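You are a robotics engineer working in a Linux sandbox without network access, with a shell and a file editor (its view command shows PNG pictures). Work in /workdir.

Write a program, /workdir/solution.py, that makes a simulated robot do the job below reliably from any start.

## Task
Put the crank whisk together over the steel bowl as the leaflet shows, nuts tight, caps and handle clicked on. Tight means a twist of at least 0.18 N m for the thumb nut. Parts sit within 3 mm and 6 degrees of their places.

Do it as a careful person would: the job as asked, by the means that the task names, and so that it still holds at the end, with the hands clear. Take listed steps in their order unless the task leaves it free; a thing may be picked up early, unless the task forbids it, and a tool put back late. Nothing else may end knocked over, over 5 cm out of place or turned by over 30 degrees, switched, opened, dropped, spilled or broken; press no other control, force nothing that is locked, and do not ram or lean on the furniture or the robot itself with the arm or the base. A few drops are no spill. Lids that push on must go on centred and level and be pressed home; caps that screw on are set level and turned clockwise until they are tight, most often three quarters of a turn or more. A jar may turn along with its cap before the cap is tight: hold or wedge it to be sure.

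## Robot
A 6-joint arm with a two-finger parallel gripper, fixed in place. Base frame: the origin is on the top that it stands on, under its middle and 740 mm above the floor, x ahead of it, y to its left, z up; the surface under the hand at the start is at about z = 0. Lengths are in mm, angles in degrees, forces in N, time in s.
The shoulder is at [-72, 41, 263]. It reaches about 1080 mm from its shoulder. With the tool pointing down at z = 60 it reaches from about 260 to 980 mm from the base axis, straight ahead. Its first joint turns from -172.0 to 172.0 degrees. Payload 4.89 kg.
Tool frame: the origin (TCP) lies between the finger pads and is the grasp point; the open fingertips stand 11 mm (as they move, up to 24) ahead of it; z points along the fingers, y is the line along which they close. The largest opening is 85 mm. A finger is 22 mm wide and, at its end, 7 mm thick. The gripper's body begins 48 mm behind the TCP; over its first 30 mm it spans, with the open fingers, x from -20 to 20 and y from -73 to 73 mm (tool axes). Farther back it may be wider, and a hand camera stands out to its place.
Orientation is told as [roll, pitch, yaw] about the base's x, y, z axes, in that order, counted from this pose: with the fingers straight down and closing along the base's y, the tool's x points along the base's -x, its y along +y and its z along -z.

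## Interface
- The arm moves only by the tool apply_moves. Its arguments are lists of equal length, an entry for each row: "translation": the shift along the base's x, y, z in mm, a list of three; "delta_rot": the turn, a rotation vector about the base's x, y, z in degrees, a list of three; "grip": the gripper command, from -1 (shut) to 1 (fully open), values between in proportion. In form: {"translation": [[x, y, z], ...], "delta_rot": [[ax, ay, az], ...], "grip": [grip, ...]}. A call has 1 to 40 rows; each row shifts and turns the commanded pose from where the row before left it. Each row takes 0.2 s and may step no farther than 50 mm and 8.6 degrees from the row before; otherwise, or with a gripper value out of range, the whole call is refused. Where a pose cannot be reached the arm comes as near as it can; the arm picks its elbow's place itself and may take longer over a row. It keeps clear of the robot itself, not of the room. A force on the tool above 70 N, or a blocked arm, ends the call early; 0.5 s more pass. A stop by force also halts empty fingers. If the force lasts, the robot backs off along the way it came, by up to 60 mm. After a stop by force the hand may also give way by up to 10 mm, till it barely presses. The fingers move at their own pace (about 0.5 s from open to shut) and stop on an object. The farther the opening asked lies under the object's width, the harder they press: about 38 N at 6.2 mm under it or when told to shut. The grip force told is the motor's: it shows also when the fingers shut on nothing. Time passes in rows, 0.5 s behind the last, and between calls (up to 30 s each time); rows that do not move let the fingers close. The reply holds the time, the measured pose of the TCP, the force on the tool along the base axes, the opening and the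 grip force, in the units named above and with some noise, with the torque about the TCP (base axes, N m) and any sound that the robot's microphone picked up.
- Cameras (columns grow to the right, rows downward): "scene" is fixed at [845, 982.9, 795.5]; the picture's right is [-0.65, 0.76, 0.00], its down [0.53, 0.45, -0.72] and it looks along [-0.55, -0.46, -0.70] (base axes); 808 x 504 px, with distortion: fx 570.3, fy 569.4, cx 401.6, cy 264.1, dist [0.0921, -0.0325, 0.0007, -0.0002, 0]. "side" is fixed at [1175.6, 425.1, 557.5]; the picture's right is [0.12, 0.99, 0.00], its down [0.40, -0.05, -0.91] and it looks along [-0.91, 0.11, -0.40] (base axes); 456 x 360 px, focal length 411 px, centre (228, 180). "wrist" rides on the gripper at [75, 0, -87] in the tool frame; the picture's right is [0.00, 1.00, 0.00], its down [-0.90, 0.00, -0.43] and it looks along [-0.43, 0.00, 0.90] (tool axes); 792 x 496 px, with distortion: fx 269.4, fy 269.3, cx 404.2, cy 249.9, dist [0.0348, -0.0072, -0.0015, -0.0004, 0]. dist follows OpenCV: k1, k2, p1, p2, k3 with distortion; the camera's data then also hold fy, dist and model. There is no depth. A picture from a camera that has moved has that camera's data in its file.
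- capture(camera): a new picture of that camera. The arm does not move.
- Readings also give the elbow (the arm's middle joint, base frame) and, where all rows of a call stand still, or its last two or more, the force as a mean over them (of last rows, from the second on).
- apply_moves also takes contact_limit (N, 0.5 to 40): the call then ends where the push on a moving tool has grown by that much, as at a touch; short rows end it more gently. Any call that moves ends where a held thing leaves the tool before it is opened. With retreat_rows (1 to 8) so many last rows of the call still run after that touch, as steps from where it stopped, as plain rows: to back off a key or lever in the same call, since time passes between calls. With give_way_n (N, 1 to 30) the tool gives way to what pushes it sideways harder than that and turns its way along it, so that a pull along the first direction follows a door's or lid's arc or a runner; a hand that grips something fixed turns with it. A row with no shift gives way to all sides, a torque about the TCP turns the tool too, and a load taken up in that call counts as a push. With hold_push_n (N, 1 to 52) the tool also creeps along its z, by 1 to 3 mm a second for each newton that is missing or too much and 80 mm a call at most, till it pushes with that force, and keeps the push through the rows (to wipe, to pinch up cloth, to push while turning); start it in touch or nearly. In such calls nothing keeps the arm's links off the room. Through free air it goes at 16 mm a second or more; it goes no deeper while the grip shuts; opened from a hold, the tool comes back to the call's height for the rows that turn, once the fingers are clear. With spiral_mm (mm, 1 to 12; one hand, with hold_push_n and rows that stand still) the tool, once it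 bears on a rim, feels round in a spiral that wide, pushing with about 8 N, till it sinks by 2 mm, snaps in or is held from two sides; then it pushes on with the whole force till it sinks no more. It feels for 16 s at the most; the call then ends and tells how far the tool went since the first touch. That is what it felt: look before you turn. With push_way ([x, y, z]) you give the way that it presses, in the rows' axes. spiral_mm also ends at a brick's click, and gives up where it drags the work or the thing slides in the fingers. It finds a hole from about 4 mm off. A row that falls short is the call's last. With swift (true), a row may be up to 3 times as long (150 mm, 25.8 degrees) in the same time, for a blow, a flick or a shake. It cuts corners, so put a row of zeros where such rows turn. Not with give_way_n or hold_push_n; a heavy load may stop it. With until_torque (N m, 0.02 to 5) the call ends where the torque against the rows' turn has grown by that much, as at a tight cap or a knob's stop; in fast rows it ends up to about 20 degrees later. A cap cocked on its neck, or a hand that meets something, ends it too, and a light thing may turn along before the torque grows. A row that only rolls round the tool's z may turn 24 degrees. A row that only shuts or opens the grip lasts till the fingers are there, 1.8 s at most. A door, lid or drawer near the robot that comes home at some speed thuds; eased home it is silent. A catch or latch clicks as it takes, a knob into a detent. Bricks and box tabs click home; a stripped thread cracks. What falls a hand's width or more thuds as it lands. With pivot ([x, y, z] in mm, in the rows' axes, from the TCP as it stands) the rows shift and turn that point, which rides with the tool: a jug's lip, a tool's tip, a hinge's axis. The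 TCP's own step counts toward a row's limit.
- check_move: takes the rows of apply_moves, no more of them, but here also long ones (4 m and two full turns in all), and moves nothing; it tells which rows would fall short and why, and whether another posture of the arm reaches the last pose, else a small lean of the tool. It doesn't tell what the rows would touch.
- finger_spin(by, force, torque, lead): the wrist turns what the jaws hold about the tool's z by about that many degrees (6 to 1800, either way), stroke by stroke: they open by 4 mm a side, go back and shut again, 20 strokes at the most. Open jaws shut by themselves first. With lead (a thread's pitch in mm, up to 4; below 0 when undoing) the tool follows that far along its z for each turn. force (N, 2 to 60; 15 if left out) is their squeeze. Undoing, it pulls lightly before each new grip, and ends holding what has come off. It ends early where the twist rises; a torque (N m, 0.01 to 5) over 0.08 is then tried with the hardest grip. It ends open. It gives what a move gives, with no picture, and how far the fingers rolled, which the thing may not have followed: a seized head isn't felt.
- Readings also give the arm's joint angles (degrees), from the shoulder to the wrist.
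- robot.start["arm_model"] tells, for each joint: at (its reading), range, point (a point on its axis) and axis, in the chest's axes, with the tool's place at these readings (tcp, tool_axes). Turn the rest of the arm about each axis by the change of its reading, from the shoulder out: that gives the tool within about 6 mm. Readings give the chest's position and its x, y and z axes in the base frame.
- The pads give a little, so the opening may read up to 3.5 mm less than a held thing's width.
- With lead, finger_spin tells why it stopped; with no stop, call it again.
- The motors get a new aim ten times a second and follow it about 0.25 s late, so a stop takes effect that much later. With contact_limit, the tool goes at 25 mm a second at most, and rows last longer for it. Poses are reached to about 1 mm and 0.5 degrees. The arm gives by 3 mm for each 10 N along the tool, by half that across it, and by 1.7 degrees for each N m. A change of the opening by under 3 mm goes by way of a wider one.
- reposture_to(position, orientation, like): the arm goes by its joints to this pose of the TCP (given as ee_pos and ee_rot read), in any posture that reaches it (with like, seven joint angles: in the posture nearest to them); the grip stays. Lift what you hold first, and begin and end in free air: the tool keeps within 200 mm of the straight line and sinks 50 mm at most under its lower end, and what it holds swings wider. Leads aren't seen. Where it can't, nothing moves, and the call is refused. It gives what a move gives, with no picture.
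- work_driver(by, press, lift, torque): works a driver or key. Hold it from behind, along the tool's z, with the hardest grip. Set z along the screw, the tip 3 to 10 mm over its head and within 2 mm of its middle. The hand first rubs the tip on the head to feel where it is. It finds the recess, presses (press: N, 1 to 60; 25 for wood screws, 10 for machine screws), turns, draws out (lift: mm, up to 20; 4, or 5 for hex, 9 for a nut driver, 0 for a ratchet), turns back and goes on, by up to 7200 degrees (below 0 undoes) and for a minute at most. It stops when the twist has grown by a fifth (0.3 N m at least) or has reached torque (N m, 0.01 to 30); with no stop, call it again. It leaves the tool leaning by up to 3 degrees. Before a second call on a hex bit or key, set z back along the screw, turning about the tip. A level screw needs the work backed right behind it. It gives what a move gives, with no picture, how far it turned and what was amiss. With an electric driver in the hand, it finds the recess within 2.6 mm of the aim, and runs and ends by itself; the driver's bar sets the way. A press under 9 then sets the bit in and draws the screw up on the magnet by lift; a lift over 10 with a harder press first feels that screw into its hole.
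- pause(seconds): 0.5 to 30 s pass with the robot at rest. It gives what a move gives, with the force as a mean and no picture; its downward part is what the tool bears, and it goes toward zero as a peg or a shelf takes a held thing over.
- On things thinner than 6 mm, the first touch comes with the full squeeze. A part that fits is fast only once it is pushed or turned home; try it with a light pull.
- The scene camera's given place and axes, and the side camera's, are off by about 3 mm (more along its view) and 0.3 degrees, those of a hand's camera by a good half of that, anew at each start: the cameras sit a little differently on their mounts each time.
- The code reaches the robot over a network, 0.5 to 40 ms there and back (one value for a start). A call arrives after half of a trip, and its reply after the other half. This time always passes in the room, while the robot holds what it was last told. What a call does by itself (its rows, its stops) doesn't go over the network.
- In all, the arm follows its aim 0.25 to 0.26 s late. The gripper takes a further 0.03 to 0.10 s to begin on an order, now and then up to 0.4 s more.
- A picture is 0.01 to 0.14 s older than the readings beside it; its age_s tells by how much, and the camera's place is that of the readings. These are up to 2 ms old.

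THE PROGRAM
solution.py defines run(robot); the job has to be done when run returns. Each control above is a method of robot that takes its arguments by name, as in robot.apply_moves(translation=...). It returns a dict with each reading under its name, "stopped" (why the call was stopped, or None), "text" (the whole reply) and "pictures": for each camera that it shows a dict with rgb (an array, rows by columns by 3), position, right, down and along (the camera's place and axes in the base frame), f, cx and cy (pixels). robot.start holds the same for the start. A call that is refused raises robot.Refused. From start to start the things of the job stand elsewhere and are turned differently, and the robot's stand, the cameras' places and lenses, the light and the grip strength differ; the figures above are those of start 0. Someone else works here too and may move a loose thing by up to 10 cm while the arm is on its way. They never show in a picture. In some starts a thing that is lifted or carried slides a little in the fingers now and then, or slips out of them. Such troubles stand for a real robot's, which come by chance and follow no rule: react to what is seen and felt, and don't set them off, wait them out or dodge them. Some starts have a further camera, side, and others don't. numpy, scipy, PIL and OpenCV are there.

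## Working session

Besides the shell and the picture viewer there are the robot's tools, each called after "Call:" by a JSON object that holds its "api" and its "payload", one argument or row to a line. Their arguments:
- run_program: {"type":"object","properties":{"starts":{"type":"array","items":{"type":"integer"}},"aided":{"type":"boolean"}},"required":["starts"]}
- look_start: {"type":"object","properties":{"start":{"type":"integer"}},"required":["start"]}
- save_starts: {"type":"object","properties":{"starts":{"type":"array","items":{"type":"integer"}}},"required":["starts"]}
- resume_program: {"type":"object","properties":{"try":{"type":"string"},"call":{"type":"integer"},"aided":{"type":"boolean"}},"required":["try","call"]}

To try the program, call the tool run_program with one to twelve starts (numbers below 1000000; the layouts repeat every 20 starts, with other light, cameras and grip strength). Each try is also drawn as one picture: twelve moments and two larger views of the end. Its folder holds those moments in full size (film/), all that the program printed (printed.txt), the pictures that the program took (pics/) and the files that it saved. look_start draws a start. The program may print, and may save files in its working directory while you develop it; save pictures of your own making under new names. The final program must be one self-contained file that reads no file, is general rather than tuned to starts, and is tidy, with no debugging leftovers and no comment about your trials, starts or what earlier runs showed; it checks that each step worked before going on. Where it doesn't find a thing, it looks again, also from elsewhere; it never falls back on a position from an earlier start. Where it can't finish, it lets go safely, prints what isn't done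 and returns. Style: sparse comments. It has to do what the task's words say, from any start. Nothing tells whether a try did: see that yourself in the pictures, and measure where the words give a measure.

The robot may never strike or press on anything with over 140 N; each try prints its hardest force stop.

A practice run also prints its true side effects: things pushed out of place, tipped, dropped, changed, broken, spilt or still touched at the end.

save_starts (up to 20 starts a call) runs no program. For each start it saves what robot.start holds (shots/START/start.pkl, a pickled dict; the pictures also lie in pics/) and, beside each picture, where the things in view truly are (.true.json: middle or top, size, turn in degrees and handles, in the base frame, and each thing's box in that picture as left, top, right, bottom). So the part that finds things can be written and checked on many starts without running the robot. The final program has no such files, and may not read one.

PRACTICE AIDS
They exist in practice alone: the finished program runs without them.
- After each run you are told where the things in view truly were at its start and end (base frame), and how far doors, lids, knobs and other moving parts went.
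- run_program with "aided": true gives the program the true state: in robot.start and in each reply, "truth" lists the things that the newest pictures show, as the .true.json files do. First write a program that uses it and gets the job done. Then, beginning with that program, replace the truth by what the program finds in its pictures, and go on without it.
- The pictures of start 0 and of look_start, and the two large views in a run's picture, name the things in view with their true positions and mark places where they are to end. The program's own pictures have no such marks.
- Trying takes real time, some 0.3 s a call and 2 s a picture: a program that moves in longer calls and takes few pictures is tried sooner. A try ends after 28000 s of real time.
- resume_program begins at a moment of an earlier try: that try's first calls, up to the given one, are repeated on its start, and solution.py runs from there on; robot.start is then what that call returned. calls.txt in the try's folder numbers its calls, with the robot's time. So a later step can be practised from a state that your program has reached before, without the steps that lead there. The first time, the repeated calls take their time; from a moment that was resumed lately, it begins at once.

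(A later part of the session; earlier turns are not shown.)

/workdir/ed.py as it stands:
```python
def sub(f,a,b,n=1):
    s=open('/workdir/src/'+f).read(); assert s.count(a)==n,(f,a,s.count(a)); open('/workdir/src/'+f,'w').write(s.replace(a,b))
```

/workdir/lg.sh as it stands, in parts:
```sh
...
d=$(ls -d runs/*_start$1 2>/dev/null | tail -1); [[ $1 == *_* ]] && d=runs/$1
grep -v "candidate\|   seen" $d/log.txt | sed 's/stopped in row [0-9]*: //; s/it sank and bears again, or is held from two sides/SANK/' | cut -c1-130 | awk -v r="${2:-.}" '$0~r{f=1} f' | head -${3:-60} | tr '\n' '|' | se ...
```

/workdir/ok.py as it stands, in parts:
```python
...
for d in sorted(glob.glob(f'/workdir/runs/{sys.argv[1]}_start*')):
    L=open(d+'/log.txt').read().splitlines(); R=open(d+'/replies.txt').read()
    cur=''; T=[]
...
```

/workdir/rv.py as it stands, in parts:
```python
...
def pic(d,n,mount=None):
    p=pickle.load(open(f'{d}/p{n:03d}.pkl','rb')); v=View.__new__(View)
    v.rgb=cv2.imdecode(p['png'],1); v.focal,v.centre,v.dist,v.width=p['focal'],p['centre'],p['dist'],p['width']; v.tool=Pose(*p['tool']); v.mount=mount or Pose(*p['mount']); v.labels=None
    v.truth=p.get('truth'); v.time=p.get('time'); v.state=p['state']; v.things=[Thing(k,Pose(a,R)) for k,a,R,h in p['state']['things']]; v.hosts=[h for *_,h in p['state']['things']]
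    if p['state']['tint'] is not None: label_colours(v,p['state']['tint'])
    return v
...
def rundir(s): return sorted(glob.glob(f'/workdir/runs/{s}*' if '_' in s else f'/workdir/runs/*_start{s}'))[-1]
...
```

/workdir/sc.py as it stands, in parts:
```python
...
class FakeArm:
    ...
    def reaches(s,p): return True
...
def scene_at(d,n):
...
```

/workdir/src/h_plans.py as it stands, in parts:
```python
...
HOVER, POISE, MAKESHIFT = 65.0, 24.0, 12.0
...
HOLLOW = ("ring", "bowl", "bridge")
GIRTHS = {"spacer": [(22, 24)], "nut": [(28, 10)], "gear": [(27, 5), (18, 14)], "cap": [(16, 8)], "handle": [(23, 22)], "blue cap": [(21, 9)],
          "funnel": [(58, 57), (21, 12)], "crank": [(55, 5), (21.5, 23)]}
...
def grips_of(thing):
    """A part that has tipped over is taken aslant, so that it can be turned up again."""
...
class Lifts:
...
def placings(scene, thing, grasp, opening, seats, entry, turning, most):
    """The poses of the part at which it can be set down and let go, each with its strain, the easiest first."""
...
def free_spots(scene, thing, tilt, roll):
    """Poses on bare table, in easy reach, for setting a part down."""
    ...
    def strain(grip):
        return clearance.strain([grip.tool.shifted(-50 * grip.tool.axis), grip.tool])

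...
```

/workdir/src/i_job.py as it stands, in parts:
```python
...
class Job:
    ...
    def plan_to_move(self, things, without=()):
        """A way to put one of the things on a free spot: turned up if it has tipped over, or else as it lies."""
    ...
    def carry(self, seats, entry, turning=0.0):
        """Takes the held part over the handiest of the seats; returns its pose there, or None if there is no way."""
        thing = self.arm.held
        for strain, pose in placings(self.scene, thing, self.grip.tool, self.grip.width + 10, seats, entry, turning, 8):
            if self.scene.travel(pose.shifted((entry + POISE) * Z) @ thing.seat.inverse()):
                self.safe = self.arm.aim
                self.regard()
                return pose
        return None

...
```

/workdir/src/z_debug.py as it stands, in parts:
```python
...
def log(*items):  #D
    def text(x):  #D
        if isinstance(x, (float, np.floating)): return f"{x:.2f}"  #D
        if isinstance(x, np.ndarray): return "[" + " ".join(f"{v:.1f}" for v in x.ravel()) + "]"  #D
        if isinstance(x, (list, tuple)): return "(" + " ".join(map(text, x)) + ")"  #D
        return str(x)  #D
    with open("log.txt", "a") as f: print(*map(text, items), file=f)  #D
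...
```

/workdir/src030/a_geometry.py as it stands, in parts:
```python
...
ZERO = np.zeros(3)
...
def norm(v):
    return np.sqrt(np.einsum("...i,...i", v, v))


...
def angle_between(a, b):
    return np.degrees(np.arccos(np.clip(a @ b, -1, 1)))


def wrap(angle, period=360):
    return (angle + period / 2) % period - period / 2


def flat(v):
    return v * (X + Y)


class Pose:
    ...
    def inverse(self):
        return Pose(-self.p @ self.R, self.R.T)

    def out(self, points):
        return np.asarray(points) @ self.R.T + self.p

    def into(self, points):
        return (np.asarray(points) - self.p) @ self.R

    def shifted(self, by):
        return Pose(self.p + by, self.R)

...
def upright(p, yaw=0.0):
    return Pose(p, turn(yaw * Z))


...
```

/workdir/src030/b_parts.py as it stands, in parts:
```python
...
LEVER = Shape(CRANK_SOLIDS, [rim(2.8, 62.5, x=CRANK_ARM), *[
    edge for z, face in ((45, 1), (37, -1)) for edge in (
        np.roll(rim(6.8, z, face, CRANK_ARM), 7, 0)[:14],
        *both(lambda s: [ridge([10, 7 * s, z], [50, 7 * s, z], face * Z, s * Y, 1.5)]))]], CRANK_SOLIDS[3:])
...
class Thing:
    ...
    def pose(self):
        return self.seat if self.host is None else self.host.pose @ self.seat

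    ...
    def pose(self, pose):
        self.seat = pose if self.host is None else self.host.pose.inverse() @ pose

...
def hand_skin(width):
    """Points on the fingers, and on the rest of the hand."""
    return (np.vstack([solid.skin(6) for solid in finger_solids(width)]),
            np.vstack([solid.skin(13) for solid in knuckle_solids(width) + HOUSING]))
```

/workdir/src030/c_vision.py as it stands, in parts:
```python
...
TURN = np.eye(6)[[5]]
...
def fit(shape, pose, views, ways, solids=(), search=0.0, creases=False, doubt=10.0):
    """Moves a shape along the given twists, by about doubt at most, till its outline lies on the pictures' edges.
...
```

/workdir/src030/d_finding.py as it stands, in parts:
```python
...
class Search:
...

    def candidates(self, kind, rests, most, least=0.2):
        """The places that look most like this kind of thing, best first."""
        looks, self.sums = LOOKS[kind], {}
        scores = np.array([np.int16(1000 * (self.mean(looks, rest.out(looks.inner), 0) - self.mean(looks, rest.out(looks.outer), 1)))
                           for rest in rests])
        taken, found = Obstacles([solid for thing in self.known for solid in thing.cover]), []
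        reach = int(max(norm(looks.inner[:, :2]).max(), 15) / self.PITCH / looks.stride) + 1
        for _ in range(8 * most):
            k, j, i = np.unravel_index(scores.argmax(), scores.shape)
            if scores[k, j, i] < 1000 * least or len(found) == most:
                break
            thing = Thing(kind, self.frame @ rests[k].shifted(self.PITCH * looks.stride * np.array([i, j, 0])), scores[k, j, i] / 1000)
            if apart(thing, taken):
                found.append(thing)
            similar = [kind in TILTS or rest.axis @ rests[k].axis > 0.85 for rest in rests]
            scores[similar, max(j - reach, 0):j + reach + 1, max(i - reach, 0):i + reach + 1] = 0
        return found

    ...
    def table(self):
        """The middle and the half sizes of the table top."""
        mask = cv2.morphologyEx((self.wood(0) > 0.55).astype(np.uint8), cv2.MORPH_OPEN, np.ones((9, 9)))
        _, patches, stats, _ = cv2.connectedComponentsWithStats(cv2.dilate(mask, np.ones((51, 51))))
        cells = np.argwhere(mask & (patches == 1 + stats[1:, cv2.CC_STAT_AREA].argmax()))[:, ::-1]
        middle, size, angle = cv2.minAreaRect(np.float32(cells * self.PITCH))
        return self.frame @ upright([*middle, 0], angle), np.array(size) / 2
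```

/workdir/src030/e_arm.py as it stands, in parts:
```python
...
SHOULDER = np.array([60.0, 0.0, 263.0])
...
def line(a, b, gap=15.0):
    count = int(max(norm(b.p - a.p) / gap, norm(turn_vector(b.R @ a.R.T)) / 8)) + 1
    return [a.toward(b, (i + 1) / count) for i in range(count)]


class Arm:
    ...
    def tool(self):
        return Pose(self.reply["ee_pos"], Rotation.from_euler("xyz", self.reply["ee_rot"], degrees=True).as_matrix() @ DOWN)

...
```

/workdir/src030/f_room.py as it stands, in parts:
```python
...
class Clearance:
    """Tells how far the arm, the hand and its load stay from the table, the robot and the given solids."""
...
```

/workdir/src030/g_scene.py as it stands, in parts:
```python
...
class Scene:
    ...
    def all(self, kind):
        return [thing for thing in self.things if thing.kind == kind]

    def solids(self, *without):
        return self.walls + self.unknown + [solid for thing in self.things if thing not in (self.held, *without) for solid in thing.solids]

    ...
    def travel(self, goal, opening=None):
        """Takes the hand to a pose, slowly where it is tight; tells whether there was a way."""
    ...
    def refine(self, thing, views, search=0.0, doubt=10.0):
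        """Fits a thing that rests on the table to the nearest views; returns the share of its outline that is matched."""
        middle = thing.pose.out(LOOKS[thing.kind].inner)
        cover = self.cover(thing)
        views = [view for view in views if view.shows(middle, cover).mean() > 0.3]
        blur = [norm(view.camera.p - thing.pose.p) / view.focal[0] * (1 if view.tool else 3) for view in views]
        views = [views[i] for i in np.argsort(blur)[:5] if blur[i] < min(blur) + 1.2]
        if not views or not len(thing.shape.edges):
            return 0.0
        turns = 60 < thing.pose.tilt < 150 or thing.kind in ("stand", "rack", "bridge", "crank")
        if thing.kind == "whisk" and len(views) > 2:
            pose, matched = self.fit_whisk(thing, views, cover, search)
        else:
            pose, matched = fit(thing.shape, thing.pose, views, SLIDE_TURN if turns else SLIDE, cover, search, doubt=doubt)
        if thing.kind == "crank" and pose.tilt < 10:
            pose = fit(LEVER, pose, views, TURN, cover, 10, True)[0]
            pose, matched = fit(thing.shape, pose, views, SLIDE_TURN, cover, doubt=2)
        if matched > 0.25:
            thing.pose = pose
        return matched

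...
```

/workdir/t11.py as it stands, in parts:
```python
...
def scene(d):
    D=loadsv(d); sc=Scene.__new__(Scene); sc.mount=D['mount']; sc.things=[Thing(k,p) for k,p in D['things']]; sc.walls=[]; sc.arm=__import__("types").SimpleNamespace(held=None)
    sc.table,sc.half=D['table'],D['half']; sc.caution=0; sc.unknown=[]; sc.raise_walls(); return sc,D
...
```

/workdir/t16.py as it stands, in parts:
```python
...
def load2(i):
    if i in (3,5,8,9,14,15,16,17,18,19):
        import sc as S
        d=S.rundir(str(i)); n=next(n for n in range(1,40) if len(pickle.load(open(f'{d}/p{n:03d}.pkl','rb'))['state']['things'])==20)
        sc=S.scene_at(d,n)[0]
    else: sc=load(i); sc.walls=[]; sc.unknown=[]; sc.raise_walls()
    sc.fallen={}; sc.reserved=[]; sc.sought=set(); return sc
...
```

View /workdir/v/a.png

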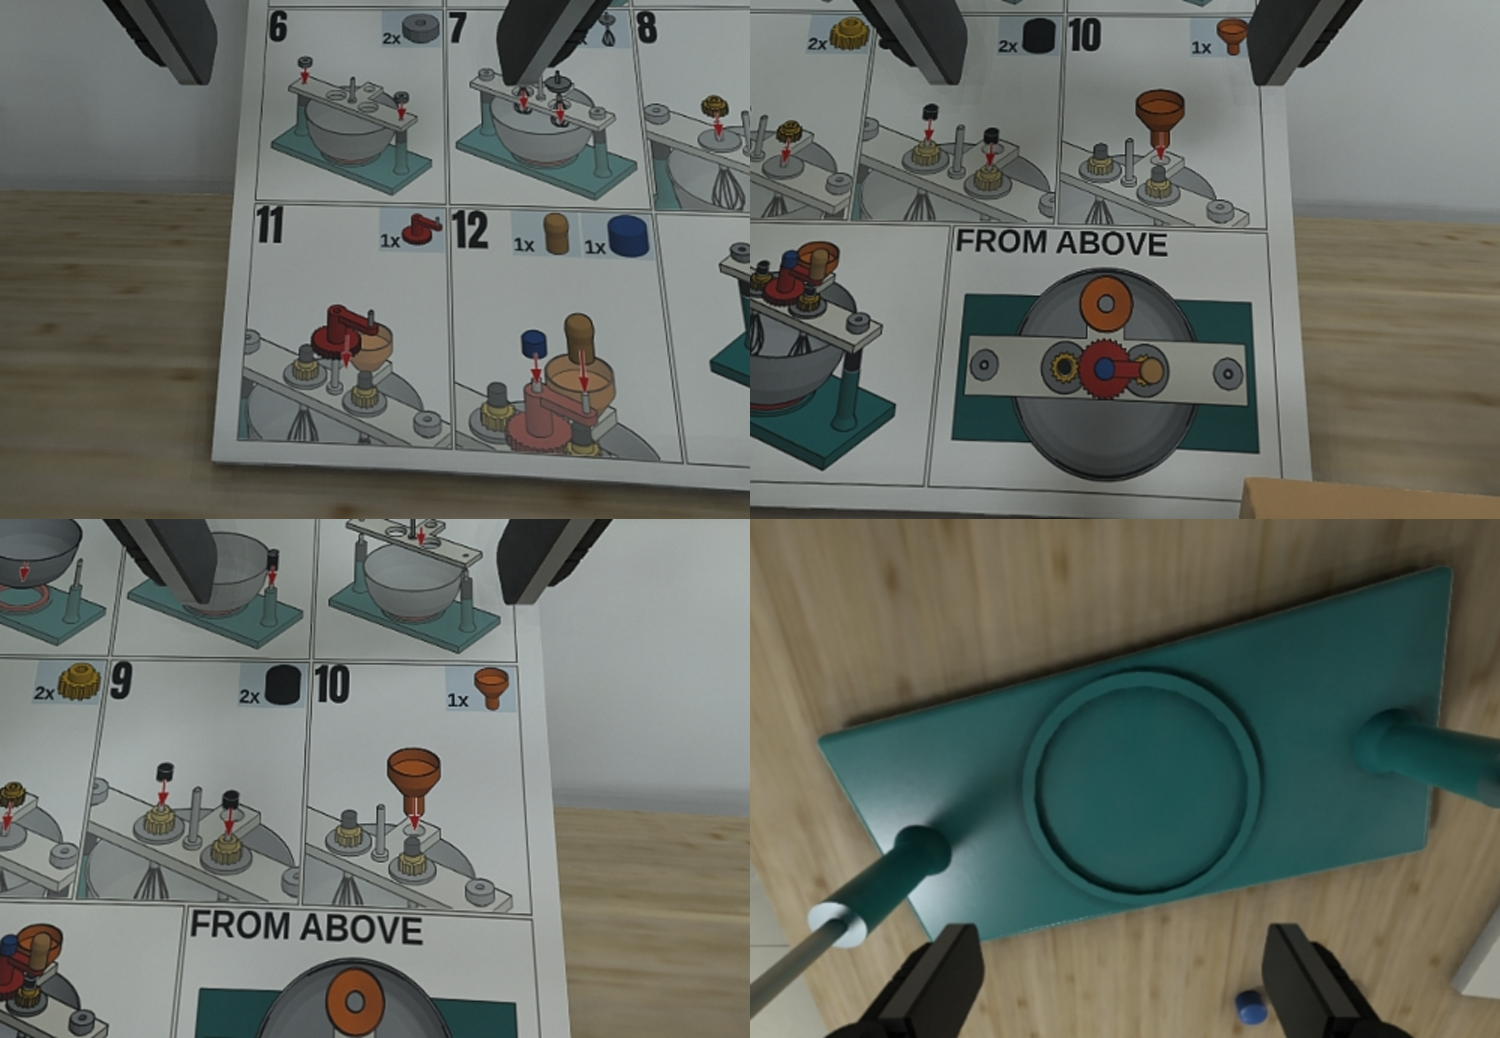

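```bash
cd /workdir && cat > tr.py <<'E'
import sys,re,glob
# tr.py START [n]: attempts that ended in trouble, and the one after
d=sorted(glob.glob(f'/workdir/runs/{sys.argv[1]}*' if '_' in sys.argv[1] else f'/workdir/runs/*_start{sys.argv[1]}'))[-1]
txt=open(d+'/log.txt').read()
blocks=re.split(r'\n(?===)',txt); show=set()
for i,b in enumerate(blocks):
    if 'TROUBLE' in b: show|={i,i+1}
for i in sorted(show):
    if i<len(blocks):
        L=[l.strip()[:120] for l in blocks[i].splitlines() if 'candidate' not in l and not l.startswith('   whisk')]
        s='|'.join(L); s=re.sub(r'(pic \d+\|)(?:pic \d+\|)*(pic \d+)',r'\1\2',s); s=re.sub(r'-0\.0\b','0',s); s=re.sub(r'\b0\.0\b','0',s); s=re.sub(r'\.00\b','',s)
        s=re.sub(r'stopped in row \d+: ','',s).replace('it sank and bears again, or is held from two sides','SANK').replace('the force on the tool changed by as much as was asked','TOUCH')
        if 'TROUBLE' not in s and len(sys.argv)<3: s=s[:s.find('|held')] if '|held' in s else s
        print(s)
E
for s in 32 39 24 35; do echo "#### $s"; python3 tr.py $s; done
```

```text
#### 32
== nut 0 447.30 103.11|plan nut 0 0 28 46 2.55 ([0 0 40.0])|pic 54|confirm [785.8 176.5 0] [1.0 0.1 0] 0.86|width 0 28|TROUBLE the grasp missed
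== nut 1 460.30 104.39|pic 55|pic 57|gone ()|pic 58|pic 60|examine nut ((0 0.60) (90 0.34) (180 0.34) (90 0.33) (90 0.32))|plan nut 0 0 28 46 2.49 ([0 0 40.0])|pic 61|confirm [737.6 142.7 0] [0.8 -0.3 0] 0.75|width 29 28|pic 62
#### 39
== spacer 0 343.10 102.35|plan spacer 0 0 22 40 2.27 ([0 0 40.0])|pic 46|confirm [793.7 113.3 0] [0.6 -0.1 0] 0.97|width 0.10 22|TROUBLE the grasp missed
== spacer 1 356.70 104.26|pic 47|pic 49|gone ((crank 0.51))|pic 50|pic 52|examine spacer ((0 0.92) (90 0.30) (90 0.28) (90 0.27) (90 0.23))|plan spacer 0 0 22 40 2.34 ([0 0 40.0])|pic 53|confirm [663.7 230.7 0] [0 0.2 0] 0.98|width 21.70 22|pic 54
#### 24
== cap 0 1088.80 162.80|way None|way None|way None|TROUBLE no way to take it
== cap 1 1088.80 199.63|pic 93|pic 96|gone ()|way None|way None|way None|way None|way None|way None|pic 97|pic 101|way None|pic 102|pic 104|plan cap 0 0 16 34 1.85 ([0 0 40.0])|pic 105|confirm [422.0 -339.2 0] [0.4 0.1 0] 0.97|width 16.10 16|pic 106
#### 35
== whisk 0 875.90 146.65|pic 67|pic 69|measure bridge [-0.4 1.8 0] [0 0 0.5] 0.85 3|plan whisk 85 75 9 27 7.67 ([0 0 70.0])|pic 70|confirm [313.2 -754.9 24.6] [0.3 -0.9 0] 0.54|width 8.90 9|pic 71|held [0.7 0 0.1] 0.50|pic 72|in hand 0.05 0.47|at [0.3 0 69.6] [0.5 0.6 -0.1]|at [0 0 35.7] [-0.1 0.1 -0.8]|at [0 0.2 32.8] [0.4 -0.2 -0.8]|at [-0.1 0.3 28.5] [-0.2 -0.5 -0.4]|at [-0.1 0.3 28.6] [-0.3 0.3 -0.5]|felt [-0.1 0.3 28.6] [-0.7 0.3 -1.0]|pic 73|in hand 0.06 0.50|pic 74|in hand 0.06 0.47|at [-0.2 0.5 69.4] [0.2 -0.7 -0.9]|at [-0.2 0.5 34.9] [0 -0.1 -0.1]|at [-0.1 0.5 32.0] [0.2 0.1 -0.2]|at [-0.3 0.4 27.7] [-0.7 -0.1 0.1]|at [-0.3 0.4 27.8] [0.3 0.2 -0.5]|felt [-0.3 0.4 27.8] [0.7 0.3 -0.4]|pic 75|in hand 0.05 0.48|pic 76|in hand 0.07 0.49|pic 77|in hand -0.07 0.48|pic 78|confirm [149.9 -672.4 24.6] [-0.3 3.6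 0] 0.45|TROUBLE it does not go in
== whisk 1 1000.30 153.52|pic 79|pic 81|measure bridge [0 -0.2 0] [0 0 -0.1] 0.82 3|plan whisk 85 45 9 27 3.75 ([0 0 70.0])|pic 82|confirm [149.9 -667.6 24.6] [0 4.9 0] 0.70|width 9 9|pic 83
```

```bash
cd /workdir && for s in 34 20; do echo "#### $s"; python3 tr.py $s; done
```

```text
#### 34
== nut 0 412.90 103.64|plan nut 0 0 28 46 2.77 ([0 0 40.0])|pic 52|confirm [703.1 148.5 0] [0.1 0.5 0] 0.76|width 30 28|pic 53|held [0.9 0 0] 0.81|! call 154 the held thing left the tool heard: thud|TROUBLE the nut slipped out of the fingers
== nut 1 432.90 105.80|pic 54|pic 56|gone ()|pic 57|pic 59|examine nut ((0 0.71) (180 0.45) (90 0.39) (90 0.38) (90 0.37))|plan nut 0 15 28 46 2.77 ([0 0 40.0])|pic 60|confirm [697.6 210.2 0] [-0.7 -0.3 0] 0.96|width 27.20 28|pic 61
== cap 0 1117.90 166.63|plan cap 0 0 16 34 1.84 ([0 0 40.0])|pic 104|confirm [861.1 62.9 0] [-0.1 -0.3 0] 0.97|width 15.50 16|pic 105|held [-0.1 0 0] 0.81|! call 303 the held thing left the tool|TROUBLE the cap slipped out of the fingers
== cap 1 1140 171.01|pic 106|pic 108|gone ()|pic 109|pic 111|examine cap ((90 0.60) (90 0.58) (90 0.56) (90 0.54) (90 0.50))|askew 91.16 [-0.1 0.3 -0.3] 0.58|plan cap 0 15 16 34 3.86 ([0 0 40.0])|pic 112|confirm [437.1 -31.0 0] [-0.1 0.5 0] 0.95|width 15.80 16|pic 113
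== cap 0 1194.80 182.32|plan cap 90 105 16 34 14.93 ([0 0 40.0])|pic 116|confirm [534.8 -17.4 7.7] [-0.4 -0.3 0] 0.89|width 16 16|pic 117|held [-0.8 0 0.2] 0.50|pic 118|in hand -0.12 0.68|pic 119|pic 121|examine cap ((90 0.46) (90 0.46) (90 0.45) (90 0.44) (90 0.44))|askew 82.59 [0.4 0.3 -0.2] 0.56|plan cap 82.59 52.59 16 34 16.39 ([0 0 40.0])|pic 122|confirm [613.0 -147.7 7.4] [-0.3 0.7 0] 0.88|width 15.40 16|pic 123|held [-1.7 0 1.0] 0.49|pic 124|in hand -0.02 0.51|pic 125|pic 127|examine cap ((90 0.82) (90 0.80) (90 0.79) (90 0.78) (90 0.50))|plan cap 90 60 16 34 16.45 ([0 0 40.0])|pic 128|confirm [515.0 -163.3 7.7] [0.4 -0.1 0] 0.98|width 15.50 16|pic 129|held [-1.9 0 1.1] 0.74|pic 130|in hand 0.55 0.63|pic 131|pic 133|examine cap ((90 0.14) (90 0.14) (90 0.13) (90 0.12) (90 0.12))|askew 84.92 [0.7 0.2 0.1] 0.16|pic 134|confirm [441.3 -154.8 0] [0 0 0] 0.15|pic 135|pic 137|gone ()|pic 138|pic 140|examine cap ((90 0.50) (90 0.48) (90 0.48) (90 0.47) (90 0.46))|askew 89.54 [-0.3 0 -0.6] 0.51|TROUBLE it is not where it was
== cap 1 1353.30 224.03|plan cap 90 60 16 34 16.74 ([0 0 40.0])|pic 141|confirm [413.7 -135.5 7.7] [-0.6 -0.2 0] 0.81|width 15.40 16|pic 142|held [-1.2 0 0.7] 0.43|pic 143|in hand -0.64 0.35|pic 144|pic 146|examine cap ((90 0.26) (90 0.26) (90 0.26) (90 0.25) (0 0.23))|askew 2.04 [-0.4 0 2.6] 0.32|pic 147|confirm [509.2 -121.9 0] [0 0 0] 0.21|pic 148|pic 150|gone ()|pic 151|pic 153|examine cap ((90 0.50) (90 0.49) (90 0.49) (90 0.47) (0 0.47))|askew 0.48 [0.4 -0.5 2.5] 0.93|TROUBLE it is not where it was
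== cap 2 1417 239.48|plan cap 0.48 0 16 34 1.88 ([0 0 40.0])|pic 154|confirm [497.9 -115.0 2.5] [0.1 -0.2 0] 0.89|width 15.80 16|pic 155|held [0 0 0] 0.68|pic 156|in hand 0.02 0.79|at [0.5 -0.1 12.0] [1.1 -1.4 4.7]|at [0.9 0 11.9] [-0.9 -0.3 5.5]|felt [3.7 0.3 11.1] [1.3 0.8 6.0]|pic 157|in hand 0.51 0.81|pic 158|in hand 0.49 0.83|at [0.9 0 11.3] [0.1 0.5 5.9]|at [1.0 0 11.3] [0.9 -0.7 5.8]|felt [3.4 5.2 7.9] [4.4 2.8 5.7]|at [2.7 5.1 8.1] [4.5 2.4 6.3]|felt [-0.6 6.0 8.7] [2.4 4.9 7.5]|pic 159|in hand 0.74 0.79|pic 160|in hand 0.71 0.81|pic 161|in hand 0.73 0.86|pic 162|pic 164|examine cap ((90 0.50) (90 0.48) (90 0.47) (90 0.46) (90 0.46))|askew 91.39 [-0.2 -0.5 0.8] 0.54|TROUBLE it does not go in
== cap 3 1530.50 246.08|pic 165|pic 167|measure whisk [-1.6 -1.8 0] [0 0 0] 0.77 3|plan cap 180 150 16 34 16.41 ([0 0 40.0])|pic 168|confirm [574.4 -156.8 12.2] [-2.1 -5.6 0] 0.54|width 14.90 16|pic 169|held [-4.5 0 2.6] 0.92|pic 170|in hand 0.66 0.70|pic 171|pic 173|examine cap ((90 0.18) (90 0.17) (180 0.16) (0 0.16) (90 0.15))|askew 99.14 [-0.4 0 2.2] 0.17|pic 174|confirm [617.0 -51.5 7.8] [0 0 0] 0.12|pic 175|pic 177|gone ()|pic 178|pic 180|examine cap ((0 0.98) (180 0.98) (90 0.52) (90 0.51) (90 0.48))|TROUBLE it is not where it was
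== cap 4 1603.50 259.63|plan cap 0 0 16 34 1.81 ([0 0 40.0])|pic 181|confirm [632.3 -41.8 0] [0 0.2 0] 0.97|width 15.70 16|pic 182
#### 20
== cap 0 1028 140.26|plan cap 0 0 16 34 1.87 ([0 0 40.0])|pic 93|confirm [271.7 628.9 0] [-0.4 -0.1 0] 0.97|width 16 16|pic 94|held [-0.1 0 0] 0.81|! call 276 the held thing left the tool|TROUBLE the cap slipped out of the fingers
== cap 1 1045 143.43|pic 95|pic 97|gone ()|pic 98|pic 100|examine cap ((90 0.76) (90 0.75) (90 0.75) (90 0.74) (90 0.50))|plan cap 0 0 16 34 2.73 ([0 0 40.0])|pic 101|confirm [267.0 761.4 0] [-0.2 0.5 0] 0.98|width 15.60 16|pic 102
== cap 0 1097.60 151.83|plan cap 90 90 16 34 13.80 ([0 0 40.0])|pic 105|confirm [124.6 588.8 7.7] [-0.3 0.1 0] 0.82|width 15.40 16|pic 106|held [-1.4 0 0] 0.62|pic 107|in hand -0.02 0.67|pic 108|pic 110|examine cap ((90 0.81) (90 0.80) (90 0.80) (90 0.78) (90 0.76))|plan cap 90 45 16 34 17.30 ([0 0 40.0])|pic 111|confirm [231.4 605.5 7.7] [-0.2 -0.1 0] 0.98|width 15.80 16|pic 112|held [-0.6 0 -0.6] 0.43|pic 113|in hand 0.45 0.22|pic 114|pic 116|examine cap ((90 0.28) (90 0.27) (90 0.25) (90 0.23) (180 0.22))|askew 85.33 [-0.1 -2.1 -0.4] 0.29|pic 117|confirm [330.8 517.1 0] [0 0 0] 0.22|pic 118|pic 120|gone ()|pic 121|pic 123|examine cap ((90 0.88) (90 0.87) (90 0.83) (90 0.76) (90 0.76))|TROUBLE it is not where it was
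== cap 1 1204.50 179.28|plan cap 90 60 16 34 16.81 ([0 0 40.0])|pic 124|confirm [329.2 491.0 7.7] [0.1 -0.6 0] 0.99|width 15.50 16|pic 125
== crank 0 1311.10 190.63|plan crank 0 30 21.50 39.50 9.19 ([0 0 40.0])|pic 138|confirm [110.5 899.6 0] [-0.6 -0.2 0] 0.48|width 21.80 21.50|pic 139|held [0.4 0 0.2] 0.46|! call 382 the held thing left the tool heard: thud|TROUBLE the crank slipped out of the fingers
== crank 1 1331.80 195.48|pic 140|pic 142|gone ()|pic 143|pic 145|examine crank ((117 0.64) (117 0.25) (117 0.24) (117 0.24) (117 0.23))|plan crank 117 117 55 73 18.88 ([0 0 40.0])|pic 146|confirm [37.9 917.8 31.3] [-0.1 1.0 0] 0.53|width 54.70 55|pic 147|held [-0.6 0 0] 0.31|pic 148|in hand -2.57 0.42|pic 149|pic 151|examine crank ((117 0.50) (117 0.21) (0 0.18) (117 0.18) (0 0.18))|askew 113.70 [-0.9 -0.7 -3.0] 0.62|plan crank 113.70 68.70 55 73 17.19 ([0 0 40.0])|pic 152|confirm [263.1 652.9 28.2] [0.4 -0.7 0] 0.72|width 54.80 55|pic 153|held [-0.1 0 -0.1] 0.55|pic 154|in hand 0.04 0.60|pic 155|pic 157|examine crank ((0 0.38) (0 0.37) (0 0.37) (0 0.36) (0 0.36))|askew 0.34 [-0.2 -0.2 0.5] 0.39|plan crank 0 0 21.50 39.50 2.18 ([0 0 40.0])|pic 158|confirm [420.5 481.5 0] [-0.1 0.5 0] 0.38|width 21.90 21.50|pic 159|held [0.2 0 0] 0.32|pic 160|in hand -1.27 0.17|at [0.4 0 47.5] [4.6 -6.1 5.7]|at [0.9 -0.3 36.2] [5.6 -5.8 3.2]|at [1.0 -0.6 22.4] [4.5 -5.7 4.1]|at [1.0 -0.6 22.4] [4.0 -6.7 9.5]|felt [0.6 -0.7 21.8] [6.5 1.8 4.6]|pic 161|in hand 0.65 0.15|pic 162|in hand -0.95 0.15|! call 437 TOUCH|at [-1.9 0 77.7] [0.8 1.3 4.4]|! call 439 SANK|felt [0.6 -0.7 21.9] [-0.3 -0.6 0.9]|at [0.7 -0.7 21.8] [-0.3 -2.2 6.1]|! call 441 SANK|felt [0.8 -1.4 21.8] [1.7 2.4 0.2]|pic 163|in hand 1.27 0.18|pic 164|in hand -0.68 0.13|pic 165|in hand -2.94 0.14|! call 444 TOUCH|pic 166|pic 168|examine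 crank ((0 0.53) (0 0.35) (0 0.34) (0 0.34) (0 0.34))|askew 1.72 [-0.4 -0.2 -0.7] 0.60|TROUBLE it does not go in
== crank 2 1631.50 316.75|pic 169|pic 171|measure bridge [-0.3 -0.3 0] [0 0 0] 0.80 3|plan crank 0 0 21.50 39.50 2.09 ([0 0 40.0])|pic 172|confirm [384.5 525.9 0] [0.1 0.6 0] 0.56|width 22.10 21.50|pic 173
```

```bash
cd /workdir && python3 - <<'E'
import rv,numpy as np
d=rv.rundir('20')
for n in (154,157,158,159,160,162,168,172):
    v=rv.pic(d,n); t=[t for t in v.things if t.kind=='crank'][0]
    print(n,t.pose.p.round(1),round(t.pose.yaw),round(t.pose.tilt),[(t['centre'],t['yaw'],t['tilt']) for t in v.truth if 'crank' in t['name']])
d=rv.rundir('24'); v=rv.pic(d,92); print([(t.pose.p.round(),h) for t,h in zip(v.things,v.hosts) if t.kind=='cap'])
E
grep "candidate cap" runs/030_start24/log.txt | head; python3 rv.py 20 3 1.5 230,100,580,400 155 157 158
```

```text
154 [426.  482.2  45. ] -128 24 [([426.0, 463.0, 73.0], -129.0, 25)]
157 [425.7 481.5  11.6] -127 24 [([413.0, 468.0, 32.0], -122.0, 0)]
158 [420.6 480.9   0. ] -103 0 [([413.0, 468.0, 32.0], -122.0, 0)]
159 [420.5 481.5   0. ] -115 0 [([412.0, 469.0, 32.0], -121.0, 0)]
160 [120.7 399.7 229.8] -26 0 [([130.0, 391.0, 240.0], -39.0, 0)]
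162 [117.4 398.8 227. ] -26 0 [([128.0, 390.0, 238.0], -39.0, 2)]
168 [383.3 524.4   0. ] -122 0 [([374.0, 515.0, 32.0], -134.0, 0)]
172 [384.4 525.3   0. ] -134 0 [([374.0, 515.0, 32.0], -134.0, 0)]
[(array([442., -28., 167.]), 13), (array([-281.,  125.,    0.]), None)]
  candidate cap [392.8 -202.2 0.0] 0.00 0.81 0.97
  candidate cap [-221.9 130.3 0.0] 0.00 0.41 0.23
  candidate cap [-216.2 106.5 0.0] 0.00 0.38 0.26
  candidate cap [-280.9 125.5 0.0] 0.00 0.36 0.52
  candidate cap [-246.8 78.7 0.0] 0.00 0.36 0.29
  candidate cap [-221.9 130.3 0.0] 0.00 0.41 0.23
  candidate cap [-216.2 106.5 0.0] 0.00 0.38 0.26
  candidate cap [-280.9 125.5 0.0] 0.00 0.36 0.52
  candidate cap [-246.8 78.7 0.0] 0.00 0.36 0.29
  candidate cap [421.6 -339.4 0.0] 0.00 0.82 0.97
```

View /workdir/v/a.png

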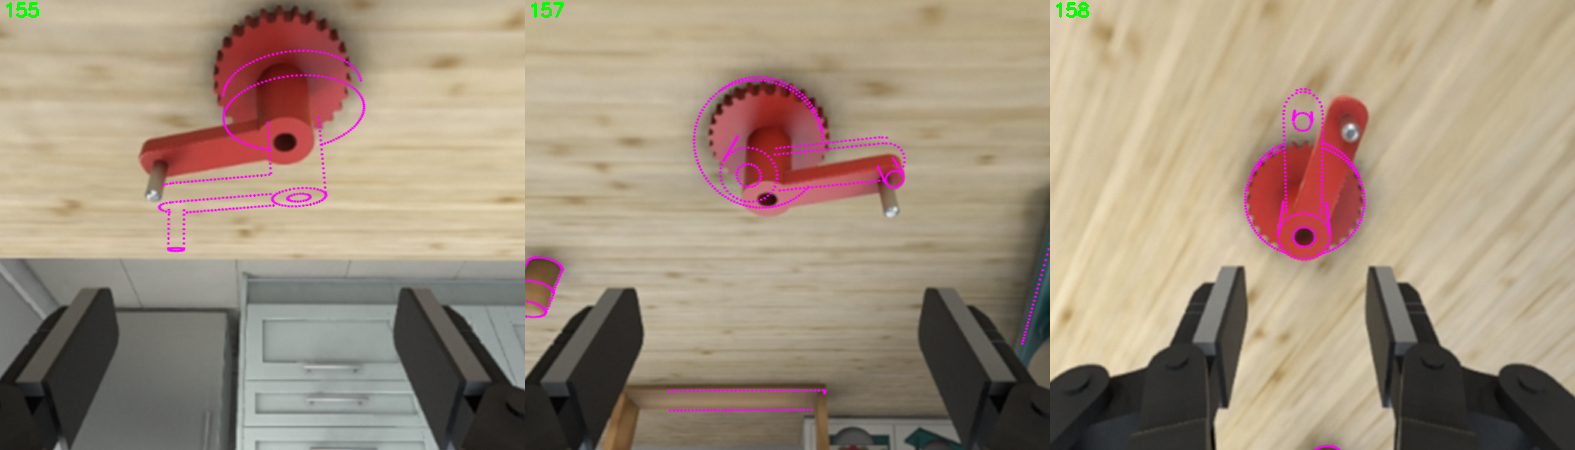

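```bash
cd /workdir && python3 - <<'E'
from ed import sub
sub('g_scene.py','''            pose = fit(LEVER, pose, views, TURN, cover, 10, True)[0]
''','''            fits = [fit(LEVER, pose @ upright(ZERO, yaw), views, TURN, cover, 10, True) for yaw in (0, -18, 18)]
            pose = max(fits, key=lambda item: item[1])[0]
''')
sub('i_job.py','''            if self.scene.travel(pose.shifted((entry + POISE) * Z) @ thing.seat.inverse()):
''','''            tool = pose @ thing.seat.inverse()
            if self.scene.travel(tool.shifted((entry + POISE) * Z)) and self.arm.reaches(line(self.arm.aim, tool.shifted(2 * Z))):
''')
sub('h_plans.py','''"nut": [(28, 10)], "gear": [(27, 5), (18, 14)], "cap": [(16, 8)], "handle": [(23, 22)], "blue cap": [(21, 9)],''','''"nut": [(28, 14)], "gear": [(27, 5), (18, 14)], "cap": [(16, 13)], "handle": [(23, 22)], "blue cap": [(21, 14)],''')
E
cat > t55.py <<'E'
from sc import *
d=rundir('20')
sc,v=scene_at(d,158); t=sc.all('crank')[0]; print(sc.refine(t,[v],5,doubt=4),t.pose.yaw)
for n in (104,110,123):
    sc,v=scene_at(d,n+1); J=Job.__new__(Job); J.scene=sc; J.barred=[]
    t=[t for t in sc.all('cap') if t.host is None][0]; t.fell=True
    pl=J.plan_to_move([t]); g=pl.grip
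    print(t.pose.p.round(),t.pose.tilt,round(angle_between(g.tool.axis,-Z)),round(pl.cost,1),'protrusion',-g.tool.out(hand_skin(round(g.width))[0])[:,2].min().round(1), len(placings(sc,t,g.tool,g.width+10,free_spots(sc,t,0,0),0,0,2)))
    if n==104:
        for g in grips_of(t)[:28:2]:
            print('  ',round(angle_between(g.tool.axis,-Z)),round(g.cost,1),g.opening,round(Clearance(sc.solids(t),g.opening).strain([t.pose@g.tool]),1),len(placings(sc,t,g.tool,g.width+10,free_spots(sc,t,0,0),0,0,2)),end=';')
        print()
E
python3 t55.py
```

```text
0.5064174611636294 -121.34246691576509
[125. 589.   8.] 90.0 90 13.9 protrusion -2.0 0
   90 12.0 34 0.9 0;   75 13.2 34 inf 0;   105 13.5 34 0.7 0;   90 14.0 26 0.9 0;   60 14.5 34 inf 0;   120 15.0 34 0.9 0;   52 15.2 34 inf 0;   75 15.2 26 inf 0;   105 15.5 26 0.7 0;   45 15.8 34 inf 2;   128 15.8 34 1.2 0;   60 16.5 26 inf 0;   120 16.5 26 0.5 0;   35 16.6 34 inf 2;
[232. 606.   8.] 90.0 45 17.2 protrusion 3.3 2
[329. 492.   8.] 90.0 60 16.7 protrusion 2.5 2
```

```bash
cd /workdir && sed -n 30,60p t16.py; cat > t56.py <<'E'
from t16 import *
for i in range(20):
    sc=load2(i); F=sc.all('leaflet')[0].pose; q=lambda p:F.into(p)[:2].round().astype(int).tolist(); y=lambda k:round(wrap(sc.all(k)[0].pose.yaw-F.yaw))
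    small=np.array([F.into(t.pose.p)[:2] for t in sc.things if t.kind in('spacer','nut','gear','cap','handle','blue cap','crank','whisk')])
    R=max(norm(flat(t.pose.p-SHOULDER)) for t in sc.things)
    print(i,round(F.yaw),'J1',q(SHOULDER),'st',q(sc.all('stand')[0].pose.p),(y('stand')+90)%180-90,'br',q(sc.all('bridge')[0].pose.p),y('bridge'),'bo',q(sc.all('bowl')[0].pose.p),'ri',q(sc.all('ring')[0].pose.p),'ra',q(sc.all('rack')[0].pose.p),small.min(0).round(),small.max(0).round(),round(R))
print(q(sc.table.p),sc.half)
E
python3 t56.py
```

```text
        arm.tool=arm.pose=arm.aim=tool.shifted(easiest_way_in(Clearance(sc.solids(t),arm.opening),tool,t)[1])
    def text(pl): return f'{angle_between(pl.grip.tool.axis,-Z):.0f}w{pl.grip.width:.0f}/{pl.cost:.0f}'+('*' if len(pl.lift)>1 else '')
    def step(kind,host,seat):
        goal=host.pose@seat; moved=[]
        for a in range(5):
            t0=time.process_time(); pl,build=J.next_move(sc.loose(kind),goal,moved); dt=time.process_time()-t0
            if not pl: out.append(kind+':NONE!!!'); t=sc.loose(kind)[0]; break
            t=pl.thing
            if pl.cost>5 or not build or dt>8: out.append(f"{'' if build else 'MOVE-'}{t.kind[:3]}:{text(pl)}({dt:.0f}s)")
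            if build: do(pl,[goal],JOINTS[kind].entry,TURNING.get(kind,0)); break
            do(pl,free_spots(sc,t,righted(t.kind,t.pose.tilt),0),0); moved.append(t)
        t.host=host; t.seat=seat; return t
    dr=way_to_drag(sc,stand,stand.pose)
    if dr and dr[2]:
        pl=J.plan_to_move(dr[2]); out.append('BLOCK-'+pl.thing.kind+text(pl)); do(pl,free_spots(sc,pl.thing,righted(pl.thing.kind,pl.thing.pose.tilt),0),0); dr=way_to_drag(sc,stand,stand.pose)
    if dr: out.append(f'DRAG{(dr[1].p-stand.pose.p).round()}'); go(dr[0].tool.shifted(-50*dr[0].tool.axis),'drag',26); stand.pose=dr[1]
    J.mishaps=(Trouble,); J.arm=arm; J.put_aside=lambda pl:(out.append(f'SITE-{pl.thing.kind}:{text(pl)}'),do(pl,free_spots(sc,pl.thing,righted(pl.thing.kind,pl.thing.pose.tilt),0),0)); J.set_down=lambda:0
    J.clear_site([*Thing("bowl", stand.pose @ Pose(18*Z)).solids, *Thing("bridge", stand.pose @ upright(133 * Z, 0 if stand.pose.into(SHOULDER)[1] < 0 else 180)).solids])
    step("ring", stand, Pose(18 * Z)); step("bowl", stand, Pose(18 * Z))
    for side in (-1, 1): step("spacer", stand, Pose([side * POST, 0, 93]))
    bridge = step("bridge", stand, upright(133 * Z, 0 if stand.pose.into(SHOULDER)[1] < 0 else 180))
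    for side in (-1, 1): step("nut", stand, Pose([side * POST, 0, 145]))
    whisks = [step("whisk", bridge, Pose([side * SPINDLE, 0, 12])) for side in (-1, 1)]
    for whisk in whisks: step("gear", whisk, Pose(4 * Z))
    for whisk in whisks: step("cap", whisk, Pose(22 * Z))
    step("funnel", bridge, Pose([0, TAB, -16])); crank = step("crank", bridge, Pose(16 * Z))
    step("handle", crank, Pose([CRANK_ARM, 0, 45])); step("blue cap", bridge, Pose(61 * Z))
    walk.paths=paths
    return ' '.join(out)
if __name__=='__main__':
  for i in map(int,sys.argv[1:]):
0 45 J1 [-346, -596] st [-18, -360] -72 br [18, -66] -180 bo [-294, -120] ri [-281, -357] ra [318, -102] [ 185. -579.] [514.   1.] 982
1 2 J1 [-379, -523] st [-48, -245] 2 br [-18, -121] -2 bo [-424, -32] ri [-301, -268] ra [283, -92] [   9. -437.] [446.  -4.] 942
2 -45 J1 [-342, -510] st [-44, -350] -77 br [1, -127] 1 bo [-327, -69] ri [-305, -330] ra [314, -115] [ 151. -555.] [552.  32.] 950
3 -45 J1 [-332, -497] st [17, -267] 0 br [-26, -108] -1 bo [-395, -28] ri [-249, -259] ra [309, -121] [  22. -554.] [493.  -0.] 949
4 -45 J1 [-346, -516] st [-15, -267] -4 br [-35, -127] -6 bo [-412, -59] ri [-261, -292] ra [318, -117] [  32. -536.] [513.  66.] 954
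5 -45 J1 [-386, -467] st [0, -348] -60 br [5, -125] 1 bo [-403, -28] ri [-257, -386] ra [315, -97] [ 173. -489.] [ 528. -140.] 959
6 -45 J1 [-400, -459] st [-12, -277] 6 br [-37, -126] 3 bo [-320, -119] ri [-269, -384] ra [300, -106] [ 177. -506.] [531. -81.] 945
7 -45 J1 [-401, -457] st [-6, -263] 1 br [-28, -126] -6 bo [-346, -123] ri [-272, -358] ra [298, -105] [ -38. -534.] [505. -27.] 1001
8 0 J1 [-382, -554] st [-17, -279] -2 br [1, -115] 0 bo [-382, -10] ri [-301, -257] ra [301, -103] [ -19. -501.] [469.  27.] 886
9 2 J1 [-419, -377] st [-130, -343] 87 br [-45, -138] -3 bo [-358, -64] ri [-286, -288] ra [281, -101] [  37. -503.] [456.  43.] 876
10 -2 J1 [-407, -398] st [-110, -263] 2 br [-188, -60] -178 bo [-503, -130] ri [-112, -450] ra [228, -70] [  -3. -524.] [428.  65.] 839
11 -90 J1 [-340, -493] st [6, -258] 0 br [-47, -136] -2 bo [-369, -102] ri [-274, -305] ra [296, -69] [ -76. -537.] [ 538. -149.] 906
12 0 J1 [-379, -497] st [-127, -360] 82 br [-43, -130] 8 bo [-366, -81] ri [-318, -294] ra [304, -93] [  28. -484.] [502. -24.] 941
13 -92 J1 [529, -476] st [-74, -380] 86 br [-43, -128] 8 bo [-323, -118] ri [-250, -448] ra [319, -80] [  84. -426.] [495.  56.] 923
14 0 J1 [-413, -406] st [-34, -279] 0 br [-67, -85] 174 bo [-408, -136] ri [-189, -463] ra [280, -104] [ -35. -516.] [497.  82.] 950
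15 -90 J1 [-391, -489] st [-67, -408] -76 br [-65, -130] -8 bo [-375, -72] ri [-316, -339] ra [296, -89] [  95. -523.] [ 484. -237.] 897
16 47 J1 [-259, -561] st [1, -245] -2 br [-42, -118] 0 bo [-349, 24] ri [-281, -263] ra [324, -87] [  79. -472.] [479.  27.] 935
17 0 J1 [-383, -501] st [-15, -267] 1 br [-8, -106] 0 bo [-350, -106] ri [-284, -311] ra [302, -95] [  87. -586.] [ 490. -138.] 945
18 0 J1 [-413, -498] st [-18, -439] 70 br [-59, -117] 2 bo [-402, 2] ri [-309, -246] ra [301, -89] [  34. -474.] [ 490. -214.] 933
19 1 J1 [-390, -546] st [-22, -464] 18 br [67, -192] -179 bo [-297, -117] ri [-281, -345] ra [311, -99] [ 191. -460.] [516.  67.] 963
[-1, -236] [671.4  431.83]
```

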